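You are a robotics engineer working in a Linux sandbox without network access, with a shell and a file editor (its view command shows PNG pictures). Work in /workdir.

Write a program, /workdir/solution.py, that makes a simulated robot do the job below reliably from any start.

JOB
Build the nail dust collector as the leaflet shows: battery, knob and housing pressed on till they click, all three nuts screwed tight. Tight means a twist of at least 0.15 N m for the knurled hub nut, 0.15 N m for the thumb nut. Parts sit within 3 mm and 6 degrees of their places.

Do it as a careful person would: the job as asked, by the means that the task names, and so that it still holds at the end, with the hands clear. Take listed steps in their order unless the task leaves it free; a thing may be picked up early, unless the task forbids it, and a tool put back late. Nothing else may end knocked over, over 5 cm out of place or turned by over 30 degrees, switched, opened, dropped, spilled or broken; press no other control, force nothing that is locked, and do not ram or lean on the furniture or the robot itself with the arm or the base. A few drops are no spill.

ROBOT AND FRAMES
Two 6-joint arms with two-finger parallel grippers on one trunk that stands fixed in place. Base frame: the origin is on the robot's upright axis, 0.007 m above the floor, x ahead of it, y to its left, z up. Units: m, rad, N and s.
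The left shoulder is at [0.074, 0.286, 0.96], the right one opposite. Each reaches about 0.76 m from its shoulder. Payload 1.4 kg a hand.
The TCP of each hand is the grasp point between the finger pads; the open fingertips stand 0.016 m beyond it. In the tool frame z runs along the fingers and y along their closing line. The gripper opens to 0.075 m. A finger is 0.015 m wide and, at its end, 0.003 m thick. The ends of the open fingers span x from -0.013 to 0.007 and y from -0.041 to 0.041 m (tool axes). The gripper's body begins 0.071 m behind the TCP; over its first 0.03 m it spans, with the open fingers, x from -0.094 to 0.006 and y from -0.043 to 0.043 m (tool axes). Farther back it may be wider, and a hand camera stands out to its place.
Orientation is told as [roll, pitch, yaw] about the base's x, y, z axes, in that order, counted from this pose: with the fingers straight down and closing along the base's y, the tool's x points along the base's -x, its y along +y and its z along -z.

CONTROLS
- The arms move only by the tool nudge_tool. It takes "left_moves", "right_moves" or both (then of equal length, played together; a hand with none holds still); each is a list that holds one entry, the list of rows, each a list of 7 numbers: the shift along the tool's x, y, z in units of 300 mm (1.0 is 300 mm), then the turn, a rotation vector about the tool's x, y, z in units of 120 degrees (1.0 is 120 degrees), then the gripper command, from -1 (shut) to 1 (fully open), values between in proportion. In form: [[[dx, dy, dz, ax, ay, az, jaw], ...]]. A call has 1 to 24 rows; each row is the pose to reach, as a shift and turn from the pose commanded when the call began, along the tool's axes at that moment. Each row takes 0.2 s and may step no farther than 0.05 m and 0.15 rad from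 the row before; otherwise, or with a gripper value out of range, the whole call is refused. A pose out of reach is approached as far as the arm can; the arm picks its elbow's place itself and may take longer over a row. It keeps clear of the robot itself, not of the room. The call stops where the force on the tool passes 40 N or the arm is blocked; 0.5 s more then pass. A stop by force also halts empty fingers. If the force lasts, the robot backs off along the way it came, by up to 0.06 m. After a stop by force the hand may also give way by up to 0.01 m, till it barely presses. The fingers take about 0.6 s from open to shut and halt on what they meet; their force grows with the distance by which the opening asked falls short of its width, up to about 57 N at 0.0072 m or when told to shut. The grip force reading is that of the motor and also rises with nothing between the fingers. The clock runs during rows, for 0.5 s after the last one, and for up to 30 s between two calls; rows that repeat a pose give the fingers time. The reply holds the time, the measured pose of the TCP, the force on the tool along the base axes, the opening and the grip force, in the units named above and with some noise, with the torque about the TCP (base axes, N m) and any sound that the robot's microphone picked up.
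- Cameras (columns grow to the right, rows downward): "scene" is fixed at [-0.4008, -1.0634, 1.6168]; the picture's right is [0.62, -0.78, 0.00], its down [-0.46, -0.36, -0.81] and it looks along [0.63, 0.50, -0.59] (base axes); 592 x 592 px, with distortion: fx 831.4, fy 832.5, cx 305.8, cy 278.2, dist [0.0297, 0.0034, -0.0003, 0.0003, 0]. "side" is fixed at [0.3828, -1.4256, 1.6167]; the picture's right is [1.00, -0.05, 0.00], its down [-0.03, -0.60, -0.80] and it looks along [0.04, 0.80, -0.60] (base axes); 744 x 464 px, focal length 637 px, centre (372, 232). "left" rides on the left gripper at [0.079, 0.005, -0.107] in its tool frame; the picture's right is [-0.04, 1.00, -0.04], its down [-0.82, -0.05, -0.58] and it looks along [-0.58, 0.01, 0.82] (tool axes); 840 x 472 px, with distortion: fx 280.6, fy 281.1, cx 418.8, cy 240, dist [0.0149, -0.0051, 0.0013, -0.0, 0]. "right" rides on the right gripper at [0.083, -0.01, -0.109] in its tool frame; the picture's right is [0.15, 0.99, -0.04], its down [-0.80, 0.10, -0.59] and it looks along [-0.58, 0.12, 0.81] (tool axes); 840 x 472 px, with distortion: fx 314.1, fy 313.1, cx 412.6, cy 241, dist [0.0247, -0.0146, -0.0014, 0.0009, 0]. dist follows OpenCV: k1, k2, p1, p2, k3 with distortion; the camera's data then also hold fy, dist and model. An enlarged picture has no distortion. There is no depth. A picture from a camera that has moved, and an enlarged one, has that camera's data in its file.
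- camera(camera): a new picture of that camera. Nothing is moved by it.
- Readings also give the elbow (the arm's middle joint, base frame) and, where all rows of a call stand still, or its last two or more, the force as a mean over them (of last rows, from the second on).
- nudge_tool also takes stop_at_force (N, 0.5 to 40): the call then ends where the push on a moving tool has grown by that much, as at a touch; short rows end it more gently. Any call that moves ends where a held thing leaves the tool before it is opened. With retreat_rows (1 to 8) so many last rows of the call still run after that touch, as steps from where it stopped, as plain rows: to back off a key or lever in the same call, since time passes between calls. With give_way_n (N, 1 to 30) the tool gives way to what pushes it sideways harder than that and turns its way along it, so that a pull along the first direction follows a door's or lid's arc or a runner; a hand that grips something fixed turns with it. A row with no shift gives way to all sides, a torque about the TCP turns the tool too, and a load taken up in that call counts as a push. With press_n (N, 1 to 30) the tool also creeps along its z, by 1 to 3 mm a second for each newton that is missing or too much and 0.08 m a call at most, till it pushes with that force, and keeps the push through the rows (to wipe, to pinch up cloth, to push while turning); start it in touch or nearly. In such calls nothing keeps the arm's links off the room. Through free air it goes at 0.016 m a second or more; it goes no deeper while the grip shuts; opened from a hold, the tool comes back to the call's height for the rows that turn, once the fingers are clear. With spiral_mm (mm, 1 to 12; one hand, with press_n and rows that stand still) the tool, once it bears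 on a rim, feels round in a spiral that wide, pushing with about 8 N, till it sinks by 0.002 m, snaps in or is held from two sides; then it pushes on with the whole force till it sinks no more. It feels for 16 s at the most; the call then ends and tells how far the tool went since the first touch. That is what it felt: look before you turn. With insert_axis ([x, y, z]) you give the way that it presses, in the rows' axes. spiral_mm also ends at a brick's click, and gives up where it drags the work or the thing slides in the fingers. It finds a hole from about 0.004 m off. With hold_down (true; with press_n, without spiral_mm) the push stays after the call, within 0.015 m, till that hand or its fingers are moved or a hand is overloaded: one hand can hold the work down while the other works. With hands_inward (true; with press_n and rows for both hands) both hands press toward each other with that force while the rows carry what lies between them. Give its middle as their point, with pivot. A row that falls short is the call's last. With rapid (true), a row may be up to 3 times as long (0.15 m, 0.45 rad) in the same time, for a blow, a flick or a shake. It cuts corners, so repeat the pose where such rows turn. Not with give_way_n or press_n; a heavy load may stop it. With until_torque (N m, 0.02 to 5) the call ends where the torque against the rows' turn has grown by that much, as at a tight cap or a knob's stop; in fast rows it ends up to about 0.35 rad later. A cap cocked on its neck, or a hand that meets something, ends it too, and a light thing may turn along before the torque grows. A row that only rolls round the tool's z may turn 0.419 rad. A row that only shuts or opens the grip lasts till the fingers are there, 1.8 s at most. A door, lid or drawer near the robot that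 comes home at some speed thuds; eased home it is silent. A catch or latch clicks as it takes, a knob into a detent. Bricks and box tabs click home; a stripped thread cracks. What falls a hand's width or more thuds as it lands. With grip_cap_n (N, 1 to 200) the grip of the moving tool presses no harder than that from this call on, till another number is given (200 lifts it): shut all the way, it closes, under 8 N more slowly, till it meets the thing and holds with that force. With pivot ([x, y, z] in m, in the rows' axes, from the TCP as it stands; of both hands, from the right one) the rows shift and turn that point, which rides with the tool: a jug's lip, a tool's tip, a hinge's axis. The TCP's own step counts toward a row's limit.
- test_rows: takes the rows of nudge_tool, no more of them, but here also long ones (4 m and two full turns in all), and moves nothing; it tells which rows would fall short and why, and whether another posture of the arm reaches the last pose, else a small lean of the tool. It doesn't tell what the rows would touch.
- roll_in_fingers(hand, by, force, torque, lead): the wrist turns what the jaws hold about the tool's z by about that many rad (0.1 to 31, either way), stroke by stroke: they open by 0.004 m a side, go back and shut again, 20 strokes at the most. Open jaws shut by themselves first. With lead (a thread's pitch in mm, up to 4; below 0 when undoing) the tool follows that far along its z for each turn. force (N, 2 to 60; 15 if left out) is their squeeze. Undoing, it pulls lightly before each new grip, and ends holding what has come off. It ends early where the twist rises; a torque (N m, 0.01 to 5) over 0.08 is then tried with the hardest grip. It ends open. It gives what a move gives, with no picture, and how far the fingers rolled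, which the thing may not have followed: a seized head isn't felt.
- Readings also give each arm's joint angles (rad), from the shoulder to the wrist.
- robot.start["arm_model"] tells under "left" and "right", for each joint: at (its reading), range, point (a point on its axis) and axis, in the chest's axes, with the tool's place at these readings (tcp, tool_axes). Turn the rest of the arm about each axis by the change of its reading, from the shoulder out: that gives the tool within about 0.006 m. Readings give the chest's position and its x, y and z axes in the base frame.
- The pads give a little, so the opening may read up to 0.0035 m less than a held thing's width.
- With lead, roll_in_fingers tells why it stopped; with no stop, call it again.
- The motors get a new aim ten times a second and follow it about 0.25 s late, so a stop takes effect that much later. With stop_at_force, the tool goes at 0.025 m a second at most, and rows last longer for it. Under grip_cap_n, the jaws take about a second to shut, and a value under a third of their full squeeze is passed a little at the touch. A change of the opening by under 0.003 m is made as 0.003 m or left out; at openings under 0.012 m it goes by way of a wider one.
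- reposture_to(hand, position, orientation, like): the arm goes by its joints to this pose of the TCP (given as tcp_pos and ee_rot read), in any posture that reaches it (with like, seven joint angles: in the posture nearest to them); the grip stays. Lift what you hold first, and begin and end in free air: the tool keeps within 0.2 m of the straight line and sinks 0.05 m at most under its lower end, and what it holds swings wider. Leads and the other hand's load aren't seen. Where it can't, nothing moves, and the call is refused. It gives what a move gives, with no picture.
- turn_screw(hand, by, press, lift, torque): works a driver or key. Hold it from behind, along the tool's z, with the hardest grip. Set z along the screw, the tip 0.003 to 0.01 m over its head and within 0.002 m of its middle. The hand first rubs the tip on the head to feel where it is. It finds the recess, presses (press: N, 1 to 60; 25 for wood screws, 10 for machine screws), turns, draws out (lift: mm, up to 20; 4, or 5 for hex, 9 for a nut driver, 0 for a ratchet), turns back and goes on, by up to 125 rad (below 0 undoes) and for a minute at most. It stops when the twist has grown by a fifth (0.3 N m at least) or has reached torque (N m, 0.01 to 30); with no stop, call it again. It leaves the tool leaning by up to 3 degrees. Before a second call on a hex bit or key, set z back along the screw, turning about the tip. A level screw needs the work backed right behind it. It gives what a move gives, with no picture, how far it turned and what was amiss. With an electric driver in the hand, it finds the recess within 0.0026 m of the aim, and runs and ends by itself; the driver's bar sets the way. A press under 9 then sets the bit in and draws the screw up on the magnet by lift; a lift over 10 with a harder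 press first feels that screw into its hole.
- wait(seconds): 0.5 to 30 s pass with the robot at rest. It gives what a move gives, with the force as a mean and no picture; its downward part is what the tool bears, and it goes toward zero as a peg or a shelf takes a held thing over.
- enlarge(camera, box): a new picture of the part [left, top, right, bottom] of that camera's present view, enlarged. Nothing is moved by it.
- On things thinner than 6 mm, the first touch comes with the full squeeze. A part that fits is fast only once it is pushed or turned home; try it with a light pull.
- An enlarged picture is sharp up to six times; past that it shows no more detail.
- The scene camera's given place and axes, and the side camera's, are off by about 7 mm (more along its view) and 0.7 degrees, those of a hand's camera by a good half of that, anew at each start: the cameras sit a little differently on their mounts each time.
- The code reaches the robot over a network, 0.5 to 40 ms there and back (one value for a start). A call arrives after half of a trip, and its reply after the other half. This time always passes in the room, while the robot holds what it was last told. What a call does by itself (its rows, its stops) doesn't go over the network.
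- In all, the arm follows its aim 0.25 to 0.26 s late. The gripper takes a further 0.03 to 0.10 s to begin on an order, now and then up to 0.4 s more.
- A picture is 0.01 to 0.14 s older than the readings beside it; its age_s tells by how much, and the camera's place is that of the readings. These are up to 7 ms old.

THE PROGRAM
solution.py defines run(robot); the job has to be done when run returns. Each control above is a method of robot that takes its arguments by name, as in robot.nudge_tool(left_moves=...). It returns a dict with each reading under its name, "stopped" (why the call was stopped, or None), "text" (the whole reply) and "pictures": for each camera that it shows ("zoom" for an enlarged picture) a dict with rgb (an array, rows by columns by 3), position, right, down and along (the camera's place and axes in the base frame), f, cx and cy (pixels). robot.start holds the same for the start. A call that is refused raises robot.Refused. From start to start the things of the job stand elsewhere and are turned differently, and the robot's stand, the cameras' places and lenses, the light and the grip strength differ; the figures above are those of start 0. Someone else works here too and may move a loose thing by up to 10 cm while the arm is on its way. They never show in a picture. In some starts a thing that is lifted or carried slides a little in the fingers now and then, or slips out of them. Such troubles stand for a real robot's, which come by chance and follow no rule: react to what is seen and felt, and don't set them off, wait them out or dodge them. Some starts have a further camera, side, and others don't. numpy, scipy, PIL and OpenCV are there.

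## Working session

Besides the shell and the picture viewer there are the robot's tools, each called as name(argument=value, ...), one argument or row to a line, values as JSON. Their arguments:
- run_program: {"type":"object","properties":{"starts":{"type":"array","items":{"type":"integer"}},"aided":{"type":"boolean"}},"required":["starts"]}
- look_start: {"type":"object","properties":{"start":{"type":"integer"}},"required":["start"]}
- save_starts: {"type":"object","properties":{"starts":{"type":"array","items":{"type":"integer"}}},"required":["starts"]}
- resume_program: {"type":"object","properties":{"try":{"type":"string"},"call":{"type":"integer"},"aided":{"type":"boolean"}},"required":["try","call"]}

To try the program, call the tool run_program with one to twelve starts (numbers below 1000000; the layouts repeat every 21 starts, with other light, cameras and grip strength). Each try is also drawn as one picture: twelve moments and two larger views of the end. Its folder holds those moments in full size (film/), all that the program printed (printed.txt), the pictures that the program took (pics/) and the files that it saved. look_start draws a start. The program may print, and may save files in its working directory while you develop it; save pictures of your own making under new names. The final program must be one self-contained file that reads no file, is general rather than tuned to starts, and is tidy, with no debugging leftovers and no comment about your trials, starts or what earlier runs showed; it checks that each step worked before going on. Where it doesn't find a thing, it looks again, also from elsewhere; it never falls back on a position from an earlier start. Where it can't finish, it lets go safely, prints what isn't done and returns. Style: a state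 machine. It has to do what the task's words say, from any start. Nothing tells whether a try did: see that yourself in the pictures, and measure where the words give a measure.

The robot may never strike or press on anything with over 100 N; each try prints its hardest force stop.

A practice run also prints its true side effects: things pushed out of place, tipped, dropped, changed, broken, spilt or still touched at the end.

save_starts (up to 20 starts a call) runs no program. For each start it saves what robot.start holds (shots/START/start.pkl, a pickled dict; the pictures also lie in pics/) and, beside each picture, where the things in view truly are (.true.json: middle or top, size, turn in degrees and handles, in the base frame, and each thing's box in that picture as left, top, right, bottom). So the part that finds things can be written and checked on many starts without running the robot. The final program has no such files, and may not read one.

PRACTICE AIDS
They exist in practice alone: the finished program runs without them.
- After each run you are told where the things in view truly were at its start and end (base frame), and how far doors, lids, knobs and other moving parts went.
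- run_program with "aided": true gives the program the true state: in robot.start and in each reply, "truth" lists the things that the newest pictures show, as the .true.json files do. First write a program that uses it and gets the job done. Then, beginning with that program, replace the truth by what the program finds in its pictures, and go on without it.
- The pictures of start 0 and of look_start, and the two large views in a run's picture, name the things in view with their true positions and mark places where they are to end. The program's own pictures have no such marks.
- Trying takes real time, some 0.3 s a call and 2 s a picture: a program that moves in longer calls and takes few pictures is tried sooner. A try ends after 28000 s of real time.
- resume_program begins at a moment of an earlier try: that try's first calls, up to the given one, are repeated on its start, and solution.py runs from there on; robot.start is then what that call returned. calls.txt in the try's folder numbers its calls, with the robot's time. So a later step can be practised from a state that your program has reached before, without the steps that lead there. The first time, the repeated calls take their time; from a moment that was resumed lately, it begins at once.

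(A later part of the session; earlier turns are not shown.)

View /tmp/m.png

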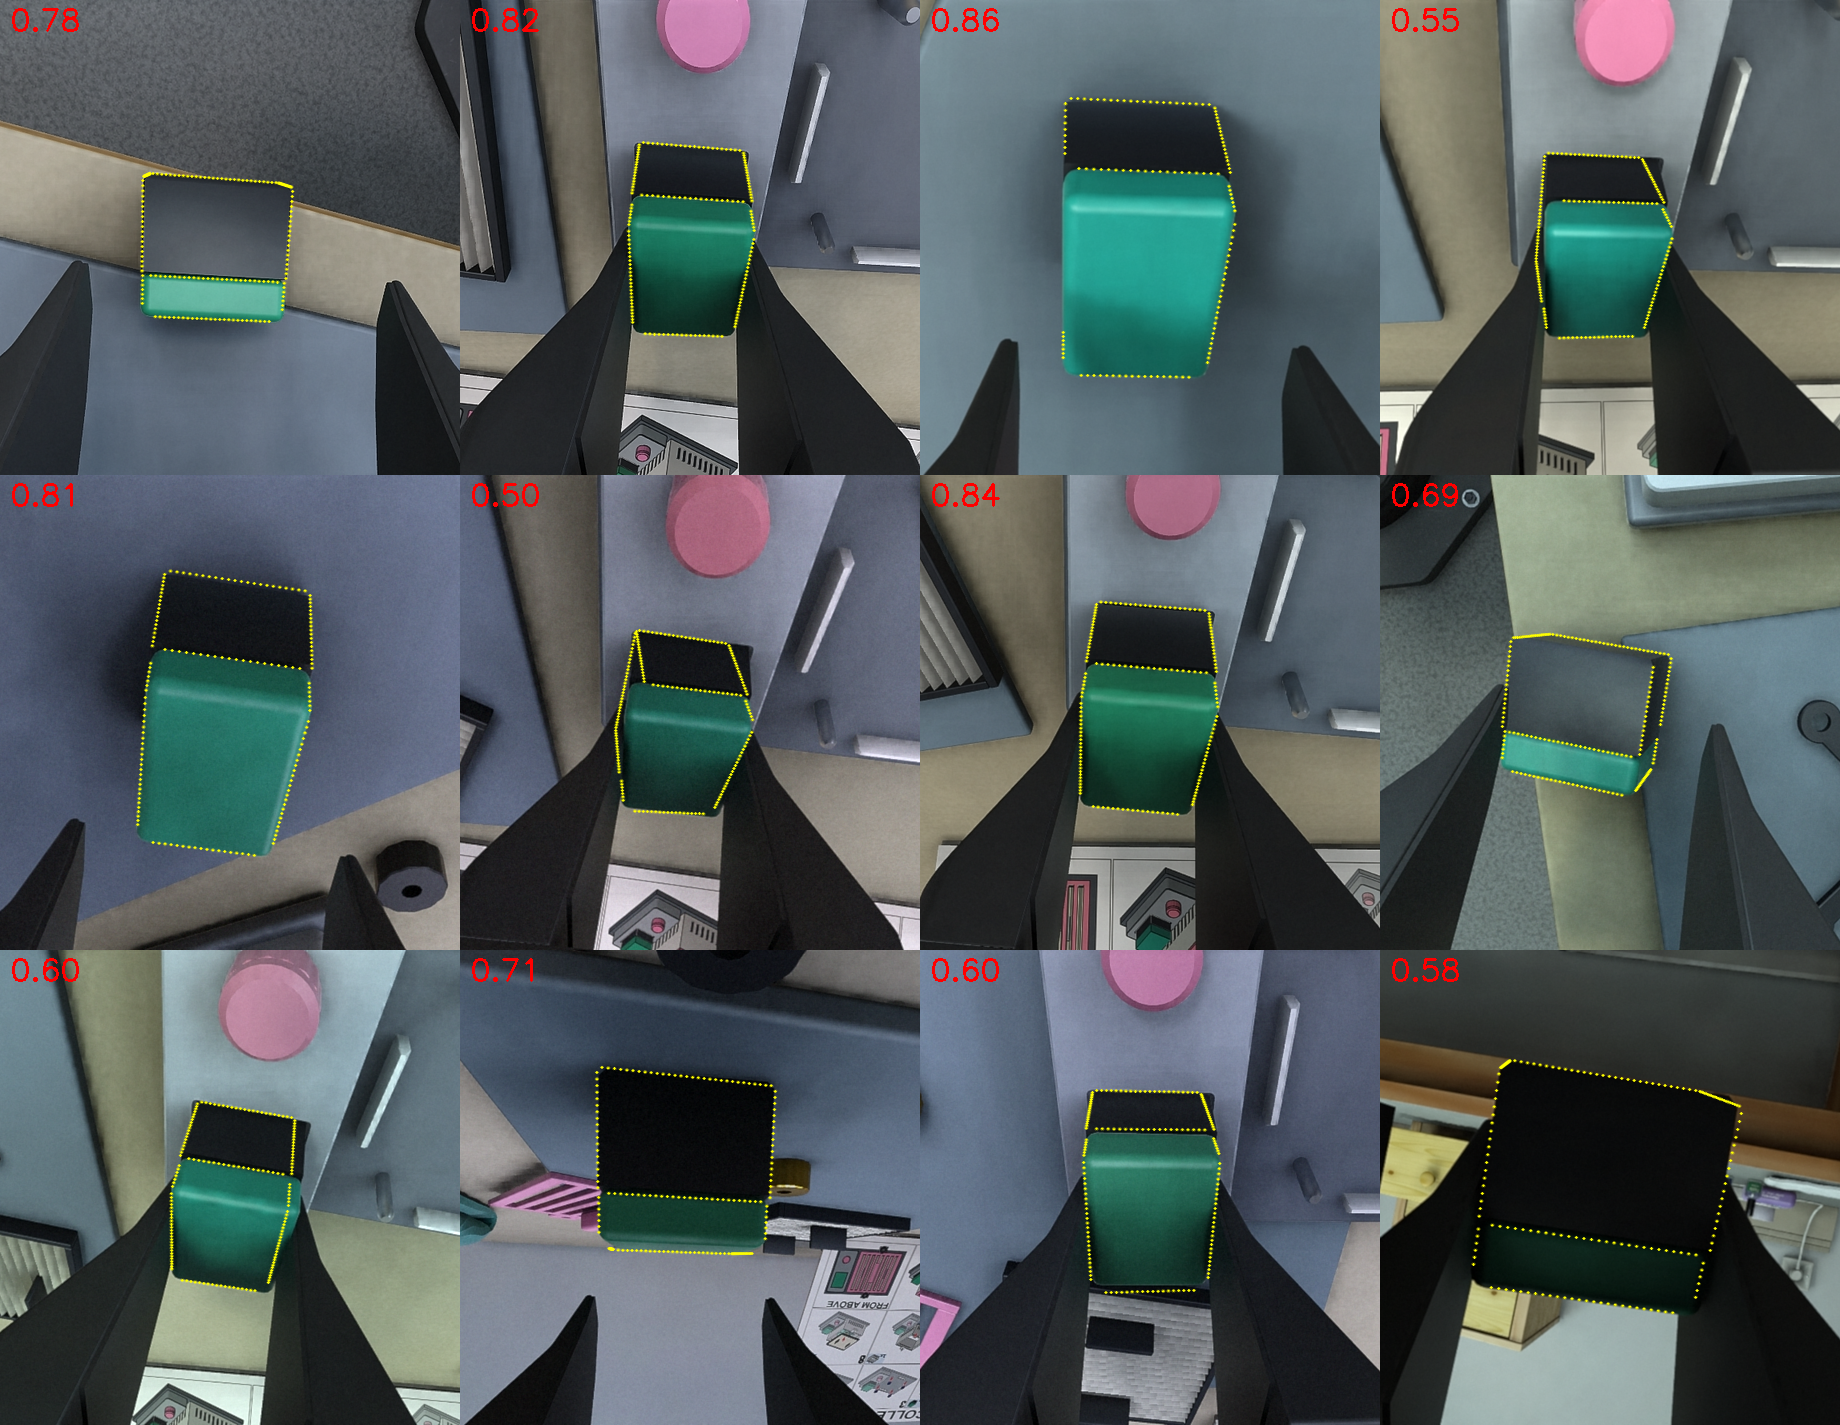

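```bash
cd /workdir && wc -l src/*.py && cat src/70_hands.py src/80_job.py
```

```text
   120 src/00_geometry.py
    43 src/10_arm.py
   159 src/20_shape.py
    27 src/22_hand.py
   117 src/25_parts.py
   224 src/30_vision.py
   102 src/40_belief.py
   140 src/45_motion.py
   152 src/50_kit.py
   174 src/55_world.py
   167 src/57_scout.py
   310 src/60_plan.py
   236 src/70_hands.py
   261 src/80_job.py
  2232 total


# ---------------------------------------------------------------- what the hands can do

# Where a hand looks over the table from: swing inwards (degrees), reach and height (m), and tilt (degrees).
PARKED = {"right": (-30, 0.18, 0.08, 15), "left": (8, 0.18, 0.08, 15)}
LOOKOUTS = [{"right": (10, 0.26, 0.1, 15), "left": (45, 0.3, 0.1, 15)},
            {"right": (-10, 0.22, 0.06, 0), "left": (40, 0.26, 0.06, 0)},
            {"right": (-25, 0.28, 0.1, 15), "left": (15, 0.28, 0.1, 15)},
            {"left": PARKED["left"], "right": (40, 0.3, 0.06, 0)},
            {"left": PARKED["left"], "right": (15, 0.44, 0.06, 10)},
            PARKED]


class Hands:
    TOUCH, FIRM, TIGHT = 6.0, 31.0, 0.25
    SOFT_SQUEEZE = 2.0 * MM

    def __init__(self, world, scout, planner):
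        self.world, self.scout, self.planner = world, scout, planner

    def travel(self, arm, T, opening=None):
        aims = arm.aims_for(self.planner.path(arm, T, opening or arm.width))
        arm.move(aims + aims[-1:] * 2, opening)

    def stand(self, arm, stance):
        swing, reach, height, tilt = stance
        swing *= arm.sign * DEG
        T = pose(arm.base + rot_z(swing) @ (reach, 0, height), hand_axes(swing, tilt * DEG))
        if not arm.load and norm(gap(T, arm.T)[:3]) > 0.03:
            self.travel(arm, T, FULL_OPENING)

    def spread_out(self, stances):
        for side, stance in stances.items():
            self.stand(getattr(self.world, side), stance)

    def make_way(self, arm):
        self.spread_out({side: stance for side, stance in PARKED.items() if side != arm.side})

    def circle(self, arm, thing):
        """Looks at a thing from three sides, which tells much about the arm and the size of the kit."""
        self.make_way(arm)
        ahead, reach = heading(thing.middle - arm.base), min(0.42, distance_from(arm, thing.middle) - 0.08)
        for height, turn in ((0.16, -0.7), (0.11, 0.7), (0.12, 0.0)):
            place = arm.base + rot_z(ahead) @ (reach, 0, thing.middle[2] + height - arm.base[2])
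            self.travel(arm, pose(place, hand_axes(ahead + turn, 0.3)))
            self.world.find_fingers(arm)
            self.world.look(arm.camera, thing)

    def watch(self, arm, thing, landmarks=()):
        """Sees where a thing and at least one of the landmarks are."""
        world, camera = self.world, arm.camera
        if landmarks:
            world.chassis.loosen(spread((0.3, 0.3, 0), (0, 0, 0.15)))
        for doubt, margin in ((1, 0.04 if landmarks else 0.02), (3, 0.07)):
            view = world.snap(camera, thing.corners(), margin)
            adrift = bool(landmarks) and not any([world.sight(camera, view, mark) for mark in landmarks])
            seen = world.sight_load(arm, view, doubt) if arm.load is thing else world.sight(camera, view, thing)
            if seen and not adrift and (arm.load is not thing or self.pinched(arm)):
                return
            arm.doubt(2)
            if not seen and arm.load is not thing:
                thing.loosen(spread(5, 6))
            if adrift:
                world.chassis.loosen(spread((15, 15, 0), (0, 0, 6)))
        world.lose(world.chassis if adrift else thing)

    @staticmethod
    def pinched(arm):
        thing = arm.load
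        return thing.shape.distance(apply(inv(thing.local), [PINCH, *(TIPS + PINCH)]) / thing.scale).min() < 1 * MM

    def still_holds(self, arm):
        """The fingers' gap tells this of a hard thing; a soft one has to be seen."""
        if arm.load.kind is not DAMPER:
            return arm.width > 0.4 * MM
        return self.world.sight_load(arm, self.world.snap(arm.camera, arm.load.corners(), 0.03), 3) and self.pinched(arm)

    def inspect(self, arm, thing, afresh):
        """Sees how a loose thing lies."""
        thing.loosen(spread((3, 3, 1), (0.5, 0.5, 2)))
        if afresh and thing.kind.small or not self.world.look(arm.camera, thing):
            if not self.scout.examine(arm.camera, thing, thing.middle, 0.015 + 0.4 * thing.shape.extent, 0.35):
                self.scout.mistaken.append((thing.kind, thing.middle))
                self.world.lose(thing)

    @staticmethod
    def depth(thing, hand):
        """How far the fingertips are below a thing's top."""
        return max(0.0, thing.corners()[:, 2].max() - apply(hand, TIPS + PINCH)[:, 2].min())

    def hover(self, move, height):
        return raised(move.hand, self.depth(move.thing, move.hand) + height)

    def grasp(self, move):
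        """Takes a thing from just above it, lifts it and sees how it sits between the fingers."""
        arm, thing, planned = move.arm, move.thing, move.thing.middle

        def hand(above=0.0):
            return shifted(move.hand, thing.middle - planned + UP * above)

        arm.go(hand(3 * MM))
        for _ in range(3):
            self.watch(arm, thing)
            miss = norm(gap(hand(), arm.T)[:2])
            arm.go(hand())
            if miss < 2.5 * MM:
                break
        if thing.kind is DAMPER:
            arm.set_gap(move.width - self.SOFT_SQUEEZE)
        else:
            arm.jaws(0.0)
        if arm.width < 0.4 * MM or abs(arm.width - move.width) > 6 * MM:
            raise Setback(f"the fingers missed the {thing.name}")
        thing.local = inv(thing.parent.T) @ shifted(move.source, thing.middle - planned)
        thing.attach(arm)
        arm.load = thing
        thing.loosen(spread((0.5, 4, 0.3), (4, 1, 4)), PINCH)
        thing.pin(inv(move.hand) @ move.source, spread((1e3, 0.5, 1e3), (1.5, 1e3, 1.5)))
        arm.rise(0.06 if thing.kind is CHASSIS else 0.03)
        thing.loosen(spread(0.3, (0.3, 2, 0.3)), PINCH)
        if not self.world.look(arm.camera, thing):
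            self.watch(arm, thing)

    def carry(self, arm, T):
        self.travel(arm, T @ inv(arm.load.local))

    @staticmethod
    def check_turn(thing, goal):
        if norm(gap(goal, thing.T)[3:]) > 9 * DEG:
            raise Setback(f"the {thing.name} has turned between the fingers")

    def touch_down(self, arm, goal):
        self.watch(arm, arm.load)
        self.check_turn(arm.load, goal)
        arm.go(raised(goal, 3 * MM) @ inv(arm.load.local))
        if arm.load.kind is DAMPER:
            return arm.go(raised(goal, -2.5 * MM) @ inv(arm.load.local))
        touch = max(self.TOUCH - 1, min(arm.force[2], self.TOUCH) + 3)
        for _ in range(20):
            if arm.force[2] > touch:
                return
            arm.rise(-3 * MM)
        raise Setback(f"nothing bears the {arm.load.name}")

    def align(self, arm, seat, edge, aside):
        """Brings the held thing over its seat, just clear of an edge at this height."""
        thing, above = arm.load, edge + 3 * MM
        for slack in np.linspace(0.9, 1.8, 8) * MM * (2 if seat.fixing == RAM else 1):
            if arm.force[2] > self.TOUCH:
                arm.relax(3 * MM)
                above += 2 * MM
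            self.watch(arm, thing, seat.landmarks)
            goal = shifted(seat.nearest(thing.T, above), aside)
            self.check_turn(thing, goal)
            miss = gap(goal, thing.T)
            if norm(miss[:2]) < slack and abs(miss[2]) < 2 * MM and norm(miss[3:]) * max(0.05, thing.shape.extent) < slack:
                return
            far = norm(miss[:2]) + norm(miss[3:]) * thing.shape.extent > 8 * MM
            arm.go(raised(goal, 8 * MM * far) @ inv(thing.local), 1.0 if norm(miss[:3]) > 3 * MM else 0.7)
        raise Setback(f"the {thing.name} could not be lined up")

    def sink(self, arm, seat, step, steer, aside=0.0):
        """Moves the held thing down into its seat by a step, and somewhat towards its middle."""
        thing, most = arm.load, spread(1.5, 1.5)
        goal = shifted(seat.nearest(thing.T, seat.misfit(thing)[1]), aside)
        hand = nudged(thing.T, np.clip(gap(goal, thing.T) * steer, -most, most)) @ inv(thing.local)
        arm.go(raised(hand, -step), pace=0.003)
        self.watch(arm, thing, seat.landmarks)

    def lower(self, arm, seat):
        """Slides the held thing into its seat as far as it goes easily. Where it catches, it is lifted and tried a little aside."""
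        thing, touches, touching, aside, soft = arm.load, 0, False, 0.0, seat.kind is DAMPER
        rim, bottom = (seat.mouth - 5.5 * MM, seat.mouth - 7 * MM) if soft else (seat.mouth - 2.3 * MM, 1 * MM)
        enough = rim if soft or seat.fixing in (CLICK, THREAD) else seat.proud
        self.align(arm, seat, seat.mouth, aside)
        for _ in range(36):
            above, grip = seat.misfit(thing)[1], thing.seen_from(arm.camera)
            touches += touching
            if above < bottom or touches > 8 or touching and above < enough:
                break
            if touching:
                aside = rot_z(touches * 2.4)[:, 0] * min(touches - 1, 4) * (0.7 if soft else 0.35 if above > rim else 0.2) * MM
                arm.rise(max(0.0, arm.reading[2, 3] - arm.aim[2, 3]) + 2 * MM)
                self.align(arm, seat, seat.mouth if above > rim else above, aside)
            else:
                careful = seat.fixing != RAM and (above > rim or seat.fixing or soft)
                self.sink(arm, seat, min(3 * MM if careful else 6 * MM, above - bottom + 1.2 * MM), 0.6, aside)
            slid = np.any(np.abs(gap(thing.seen_from(arm.camera), grip)) > spread(0.8, 3))
            touching = arm.force[2] > (0.6 if soft else 1) * self.TOUCH or slid
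        if seat.misfit(thing)[1] > enough:
            raise Setback(f"the {thing.name} did not go into its seat")

    def press(self, arm, seat):
        for _ in range(18):
            if arm.clicked or arm.force[2] > self.FIRM:
                break
            self.sink(arm, seat, 2.5 * MM, np.repeat([0.0, 0.6 * (seat.fixing == CLICK)], 3))
        arm.relax()
        if not arm.clicked:
            raise Setback(f"no click was heard under the {arm.load.name}")

    def let_go(self, arm, bearer):
        thing = arm.load
        if arm.force[2] > 4:
            arm.relax()
        arm.jaws(arm.width + RELEASE_GAP + 1 * MM)
        thing.attach(bearer)
        arm.load = None
        thing.loosen(spread((2, 2, 4), 3))
        arm.rise(self.depth(thing, arm.T) + 0.012, 0.008)
        arm.move([arm.aim])

    def twist(self, arm, seat, holds):
        """Gives a nut one stroke. Tells how far the hand turned, and whether the twist stopped it."""
        nut, opening = seat.thing, arm.opening
        for _ in range(4):
            nut.loosen(spread((0, 0, 0.7), 0))
            self.watch(arm, nut, seat.landmarks)
            hands = seat.pose(seat.misfit(nut)[1]) @ holds
            miss = norm(gap(hands[0], arm.T)[:2])
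            arm.go(hands[0])
            if miss < 2 * MM:
                break
        aims = arm.aims_for(inverse(arm.base, hands))
        arm.jaws(0.0)
        if abs(arm.width - nut.kind.grips[0][1] * nut.scale) > 4 * MM:
            raise Setback(f"the fingers missed the {nut.name}")
        stopped = arm.play([raised(aim, -1.5 * MM) for aim in aims[1:]], until_torque=self.TIGHT)
        arm.jaws(opening)
        if stopped:
            arm.aim = arm.reading
        reached = int(np.argmin([norm(gap(aim, arm.reading)[3:]) for aim in aims]))
        arm.move([raised(aim, 2 * MM) for aim in aims[reached::-1] + aims[:1]])
        self.world.chassis.loosen(spread((1, 1, 0), (0, 0, 3 if stopped else 0.5)))
        return reached * norm(gap(holds[0], holds[1])[3:]), bool(stopped)


# ---------------------------------------------------------------- the job as a state machine

State = enum.Enum("State", "SURVEY SEARCH CHOOSE APPROACH GRASP CARRY SET_DOWN INSERT PRESS RELEASE CHECK SCREW RECOVER FINISH END")


class Job:
    """Each state is the method of that name. It gives the next state, or raises a Setback."""
    MOST_SETBACKS, MOST_MOVES = 9, 18

    def __init__(self, robot):
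        self.world = world = World(robot)
        self.scout, self.planner = Scout(world), Planner(world)
        self.hands = Hands(world, self.scout, self.planner)
        self.seats = leaflet_steps(*(world.all(kind)[0] for kind in (CHASSIS, MOTOR, IMPELLER, HOUSING, GRILLE)))
        self.arm, self.errand, self.move = world.right, None, NO_MOVE
        self.berth, self.berthed, self.fumbles, self.picked = None, False, 0, NO_MOVE
        self.setbacks, self.moves = collections.Counter(), collections.Counter()

    def run(self):
        state = State.SURVEY
        while state is not State.END:
            try:
                state = getattr(self, state.name.lower())()
            except Exception as trouble:
                print(f"{state.name}: {trouble}")
                self.setbacks[self.seat] += 1
                patient = self.setbacks[self.seat] < self.MOST_SETBACKS
                state = State.END if state is State.FINISH else State.RECOVER if patient else State.FINISH
        undone = [f"{seat.kind.name} {seat.fixing or 'put in place'}" for seat in self.seats if not seat.done]
        print("Not done: " + "; ".join(undone) + "." if undone else "The dust collector is built.")

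    @property
    def seat(self):
        return next((seat for seat in self.seats if not seat.done), None)

    @property
    def missing(self):
        return [thing for thing in self.world.things if not thing.known and thing.kind is not LEAFLET]

    def scan(self):
        return self.scout.scan([arm.camera for arm in self.world.arms] + self.world.fixed)

    def look_about(self):
        for stances in LOOKOUTS:
            if self.missing:
                self.hands.spread_out(stances)
                self.scan()

    def survey(self):
        """Finds the parts and the boards."""
        world, hands = self.world, self.hands
        hands.spread_out(PARKED)
        for arm in world.arms:
            world.find_fingers(arm)
        self.scan()
        if not world.chassis.known:
            self.look_about()
        if not world.chassis.known:
            raise Setback("the chassis was not found")
        hands.circle(self.planner.nearest_arm(world.chassis), world.chassis)
        self.look_about()
        hands.spread_out(PARKED)
        self.scout.map_table(self.scan())
        for thing in [world.chassis, *world.loose()]:
            world.rest(thing)
        return State.CHOOSE

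    def search(self):
        """Finds again what was moved or dropped."""
        self.scan()
        self.look_about()
        if self.missing:
            self.scout.mistaken.clear()
        return State.CHOOSE

    def choose(self):
        """Decides what is to be moved next."""
        world, planner, seat = self.world, self.planner, self.seat
        if seat is None or self.moves[seat] > self.MOST_MOVES:
            return State.FINISH
        if not world.chassis.known:
            raise Setback("the chassis was not found")
        if seat.thing:
            return State.SCREW
        if not self.berthed and self.berth is None:
            self.berth = planner.berth()
            self.berthed = self.berth is None
        for self.errand in self.errands():
            self.move = self.errand()
            if self.move:
                self.moves[seat] += 1
                return State.CARRY if self.move.arm.load else State.APPROACH
        raise Setback(f"no {seat.kind.name} is in sight and in reach")

    def errands(self):
        """Planners of the moves that would help now, the most urgent first."""
        world, planner, seat, held = self.world, self.planner, self.seat, self.arm.load

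        def bringing(thing):
            return lambda: planner.bring(thing, seat)

        def aside(thing):
            own = next((other for other in self.seats
                        if other.kind is thing.kind and not other.done and other.host not in world.loose()), None)
            return lambda: own and planner.relay(thing, own) or planner.relay(thing, None)

        def berthing():
            return planner.direct(world.chassis, self.berth[None])

        def clearing(thing, errand, depth):
            for other in planner.hindrances(thing, errand):
                yield from clearing(other, aside(other), depth - 1) if depth else [aside(other)]

        if held is world.chassis:
            yield berthing
        elif held:
            due = held.kind is seat.kind and self.berthed and self.fumbles < 2
            yield bringing(held) if due else aside(held)
        if held:
            yield lambda: self.picked
        if not self.berthed:
            planner.reserved = [world.chassis.body(self.berth)]
            yield from [aside(thing) for thing in planner.in_the_way(CHASSIS)] or [berthing]
            self.berthed = True
        planner.reserved = reserved = [world.all(HOUSING)[0].body(raised(other.pose(), 0.015)) for other in self.seats
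                                       if other.kind is HOUSING and not other.done]
        if seat.kind is HOUSING and self.moves[seat] < 4:
            yield from map(aside, planner.in_the_way(HOUSING))
        wanted = sorted((thing for thing in world.loose() if thing.kind is seat.kind),
                        key=lambda thing: norm(thing.middle - seat.pose()[:3, 3]))
        yield from map(bringing, wanted)
        for depth, thing in itertools.product((0, 1), wanted):
            planner.reserved = reserved
            yield from clearing(thing, bringing(thing), depth)

    def replan(self):
        self.move = self.errand()
        if not self.move:
            raise Setback("no way to go on with this part")

    def approach(self):
        """Comes down over the part in stages, and plans the grip anew from each closer look."""
        thing = self.move.thing
        for stage in range(5):
            self.arm, hover = self.move.arm, self.hands.hover(self.move, 0.02 if stage else 0.06)
            miss = gap(hover, self.arm.T)
            if stage > 1 and norm(miss[:2]) < 5 * MM and norm(miss[3:]) < 8 * DEG:
                return State.GRASP
            self.hands.make_way(self.arm)
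            self.hands.travel(self.arm, hover, min(FULL_OPENING, self.move.width + PICK_GAP))
            if stage < 4:
                self.hands.inspect(self.arm, thing, afresh=stage == 0)
                if thing.kind is self.seat.kind and self.seat.fixing in (None, THREAD) and self.seat.holds(thing):
                    return State.CHECK
                self.replan()
        return State.GRASP

    def grasp(self):
        self.fumbles, self.picked = 0, self.move._replace(goal=raised(self.move.source, 3 * MM), seat=None)
        self.hands.grasp(self.move)
        self.replan()
        return State.CARRY

    def carry(self):
        seat = self.move.seat
        self.hands.carry(self.arm, raised(self.move.goal, seat.mouth + 0.018 if seat else 0.018))
        return State.INSERT if seat else State.SET_DOWN

    def set_down(self):
        thing = self.arm.load
        self.hands.touch_down(self.arm, self.move.goal)
        self.hands.let_go(self.arm, self.world.table)
        self.berthed |= thing is self.world.chassis
        self.hands.inspect(self.arm, thing, afresh=lean(thing.T) > 8 * DEG)
        self.world.rest(thing)
        return State.CHOOSE

    def insert(self):
        self.arm.clicked = False
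        self.hands.lower(self.arm, self.seat)
        return State.PRESS if self.seat.fixing in (CLICK, RAM) else State.RELEASE

    def press(self):
        seat = self.seat
        self.hands.press(self.arm, seat)
        seat.done = seat.fixing == RAM
        return State.CHOOSE if seat.done else State.RELEASE

    def release(self):
        """Lets go of a part in its seat, and sees where it has come to rest."""
        seat, thing = self.seat, self.arm.load
        self.hands.let_go(self.arm, seat.host)
        if thing.kind is DAMPER:
            thing.put(seat.host, seat.nearest(thing.T), spread((1, 1, 4), 2))
        self.hands.watch(self.arm, thing, seat.landmarks)
        return State.CHECK

    def check(self):
        seat, thing = self.seat, self.move.thing
        if not seat.holds(thing):
            raise Setback(f"the {thing.name} does not sit in its place")
        thing.attach(seat.host)
        thing.pin(inv(seat.host.T) @ seat.nearest(thing.T), spread((0.3, 0.3, 1e3 if seat.fixing == THREAD else 1), 0.4))
        thing.seat, seat.thing, seat.done = seat, thing, seat.fixing != THREAD
        if thing.kind is HOUSING and self.arm.clicked:
            self.seat.done = True
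        return State.CHOOSE

    def screw(self):
        """Turns the nut stroke by stroke, till it is down and a new grip cannot turn it further."""
        seat, nut = self.seat, self.seat.thing
        self.arm, holds = self.planner.stroke(seat)
        self.hands.make_way(self.arm)
        self.hands.travel(self.arm, seat.pose(seat.mouth + 0.015) @ holds[0], nut.kind.grips[0][1] + 0.012)
        turns, stops = 0.0, 0
        while turns < 16 and stops < 6:
            angle, stopped = self.hands.twist(self.arm, seat, holds)
            turns, stops = turns + angle / (2 * math.pi), (stops + 1) * stopped
            if stops > 1 and angle < 40 * DEG and seat.misfit(nut)[1] < 2 * MM:
                seat.done = True
                self.arm.rise(0.03)
                return State.CHOOSE
        raise Setback(f"the {nut.name} does not come tight")

    def recover(self):
        """Gets the hand clear, and notes whether it still holds its part."""
        arm = self.arm
        reply = self.world.robot.wait(seconds=0.5)
        for each in self.world.arms:
            each.read(reply)
        if arm.load:
            self.fumbles += 1
            arm.load.known = self.hands.still_holds(arm)
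            if not arm.load.known:
                arm.load.attach(self.world.table)
                arm.load = None
        arm.relax()
        if not arm.load:
            arm.jaws(max(arm.opening, arm.width + RELEASE_GAP))
        height = min(arm.T[2, 3] + (0.035 if arm.load else 0.07), self.world.table.T[2, 3] + 0.2)
        arm.move(arm.aims_for([lifted(arm, arm.true_q, height)]), pace=0.008)
        arm.aim = arm.reading
        return State.SURVEY if not self.world.boards else State.SEARCH if self.missing else State.CHOOSE

    def finish(self):
        """Puts back what is still held, and takes the hands away."""
        if self.arm.load:
            self.move = self.picked
            self.arm.rise(0.03)
            self.carry()
            self.hands.touch_down(self.arm, self.move.goal)
            self.hands.let_go(self.arm, self.world.table)
        self.arm.jaws(self.arm.width + RELEASE_GAP)
        self.hands.spread_out(PARKED)
        return State.END


def run(robot):
    Job(robot).run()
```

```bash
cd /workdir && cat src/25_parts.py && cat /tmp/t3.py
```

```text
# ---------------------------------------------------------------- the kit, in mm at its nominal size

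FAN_X, POST, PLATE_TOP, POD_TOP, BAY_FLOOR, STUD_Y = -28, 40, 12, 32, 18, 71
BAY, KNOB_SHAFT = (68, 26), (68, -36)


def span(half, middle=0.0):
    return middle - half, middle + half


def quarter_turns(x=0.0, first=0.0):
    return [pose((x, 0, 0), rot_z(first + k * math.pi / 2)) for k in range(4)]


def chassis_shape():
    s = Shape(2.5)
    s.box(span(100), span(70), (0, PLATE_TOP), SLATE, 3.5)
    s.box((41, 95), span(59), (PLATE_TOP - 0.5, POD_TOP), GREY, 0.4, edges="y")
    s.box((46, 90), span(64), (PLATE_TOP - 0.5, POD_TOP), GREY, 0.4, edges="x")
    for x, y in itertools.product((46, 90), span(59)):
        s.cylinder(x, y, (PLATE_TOP, POD_TOP), 5, GREY, edges="z")
    s.patch(span(17.3, BAY[0]), span(23.3, BAY[1]), POD_TOP, HOLE)
    s.pin(*KNOB_SHAFT, (POD_TOP, 44))
    for place in quarter_turns(FAN_X):
        s.pin(*apply(place, (POST, POST, 0))[:2], (PLATE_TOP, 34))
        s.box(span(1.4, 55.8), span(20), (10, 20), WHITE, 1.3, place=place)
    return s.done()


def housing_shape():
    s = Shape(3)
    for k, place in enumerate(quarter_turns()):
        s.box((58, 62), span(62), (0, 72), GREY, 0.5, "yz" if k % 2 else "y", place)
        s.box((54, 58), span(40), (59, 62), GREY, 0.0, "", place)
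        for i in range(-4, 5):
            s.patch((-29, -7), span(2.45, 11 * i), 62, BLACK, place @ pose(R=rot_y(math.pi / 2)))
    for k in (-1, 1):
        s.box(span(12), (k * 61, k * 80), (62, 72), GREY, 1.0)
        s.pin(0, k * STUD_Y, (72, 90))
    return s.done()


def filter_shape():
    s = Shape(2.5)
    for place in quarter_turns():
        s.box((53.3, 57.3), span(57.3), (0, 10), BLACK, 0.6, "y", place)
    s.box(span(53.3), span(53.3), (0, 8), WHITE, edges="")
    for k in (-1, 1):
        s.box(span(1.4, k * 35), span(16), (0, 26), BLACK, 0.6)
    return s.done()


def grille_shape():
    s = Shape(2.5)
    for k in (-1, 1):
        s.box(span(62), (k * 56, k * 62), (0, 4), PINK, 0.6, "x")
        s.box((k * 53.2, k * 62), span(57), (0, 4), PINK, 0.6, "y")
        s.box(span(12), (k * 59, k * 80), (0, 4), PINK, 1.2)
        s.hole(0, k * STUD_Y, 4, 3.6)
    for i in range(-3, 4):
        s.box(span(3, 14 * i), span(57), (0, 4), PINK, 0.6, "y")
    s.box(span(6), span(30), (4, 18), PINK, 3)
    return s.done()


def motor_shape():
    s = Shape(1.5)
    for place in quarter_turns(first=math.pi / 4):
        x, y, _ = apply(place, (POST * math.sqrt(2), 0, 0))
        s.box((16, 50.5), span(5), (0, 4), BLACK, 0.6, "x", place)
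        s.cylinder(x, y, (0, 4), 8, BLACK, bevel=0.5)
        s.hole(x, y, 4, 3.6, material=CREASE)
    s.cylinder(0, 0, (0, 18), 17, STEEL, edges="tz", bevel=0.6)
    s.pin(0, 0, (18, 47))
    return s.done()


def impeller_shape():
    s = Shape(1.5)
    s.cylinder(0, 0, (0, 18), 16, GREEN, bevel=0.5)
    s.hole(0, 0, 18, 3.35)
    s.hole(0, 0, 0, 3.35, -1)
    for k in range(6):
        s.box((14, 46.8), span(9.8), (0.3, 1), GREEN, 0.3, place=pose((0, 0, 5.5), rot_z(k * math.pi / 3) @ rot_x(24 * DEG)))
    return s.done()


def battery_shape():
    s = Shape(1.5)
    s.box(span(17), span(23), (0, 30), BLACK, 0.5)
    s.box(span(17), span(23), (29, 44), GREEN, 3.5)
    return s.done()


def knob_shape():
    s = Shape(0.7)
    s.cylinder(0, 0, (0, 14), 11, PINK, edges="bz", bevel=1.0)
    s.cylinder(0, 0, (13, 14), 11, PINK, edges="t")
    s.cylinder(0, 0, (14, 16), 11, PINK, 9, edges="t")
    s.hole(0, 0, 0, 3.35, -1)
    return s.done()


def ring_shape(radius, height, material):
    s = Shape(0.6)
    s.cylinder(0, 0, (0, height), radius, material, bevel=0.5)
    s.hole(0, 0, height, 3.35)
    s.hole(0, 0, 0, 3.35, -1)
    return s.done()


def leaflet_shape():
    s = Shape(6, creases=False)
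    s.box(span(210), (0, 297), (-2, 0), PAPER, place=pose((0, -70, 2), rot_x(62 * DEG)))
    return s.done()
import sys,glob; sys.path.insert(0,'/workdir/tools')
from show import *
C=[]
for d in sorted(os.listdir('/workdir/runs')):
    if d>'017':
        P=pics(d); C+=[(d,P[f[0]],f) for f in fits(d) if f[1]=='battery' and f[5] and P[f[0]]['cam'] in('left','right') and norm(f[3][:3,3])<.25]
C=C[::max(1,len(C)//40)]; print(len(C)); V=[view(p) for _,p,_ in C]
def make(zb,r1,r2,hx=17,hy=23,top=44,old=False,gx=0):
    s=Shape(1.5)
    if old: return battery_shape()
    s.box(span(hx),span(hy),(0,zb),BLACK,r1)
    s.box(span(hx+gx),span(hy+gx),(zb-r2,top),GREEN,r2,'tz')
    s.samples=[q for q in s.samples if not(q[14]==BLACK and abs(q[2]-zb+r1)<1e-6)]
    for k,pl in enumerate(quarter_turns()):
        a,b=(hx,hy) if k%2==0 else (hy,hx)
        s._edge(apply(pl,(a,-b+2,zb)),apply(pl,(a,b-2,zb)),pl[:3,0],-UP,0.,GREEN,owner=-1)
    return s.done()
def ev(sh,show=0):
    F=[]
    for v,(d,p,f) in zip(V,C):
        T=f[3]
        for _ in range(2): x=Fit(v,sh,f[2],T,T,np.diag(spread(5,5)**2),(),15); T=x.T
        F.append(x)
    if show:
        ims=[]
        for x,v,c in list(zip(F,V,C))[::4][:12]:
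            im=v.rgb[...,::-1].astype('uint8').copy(); overlay(im,v,sh,c[2][2],x.T,(0,255,255)); cv2.putText(im,'%.2f'%x.score,(200,30),0,1,(0,0,255),2); ims.append(im[:,190:650])
        mont(ims,4,'/tmp/m.png',460)
    return np.percentile([x.score for x in F],[10,30,50,90]).round(2),np.mean([x.score for x in F]).round(3)
print('old',ev(make(0,0,0,old=True)))
for zb in (29.5,30,30.5,31): print(zb,ev(make(zb,.5,3.5),zb==30))
for r1,r2 in ((1,3.5),(1.5,3.5),(.5,2.5),(.5,4.5)): print(r1,r2,ev(make(30,r1,r2)))
for k in (dict(gx=.5),dict(gx=-.5),dict(top=43.3),dict(top=44.7)): print(k,ev(make(30,.5,3.5,**k)))
```

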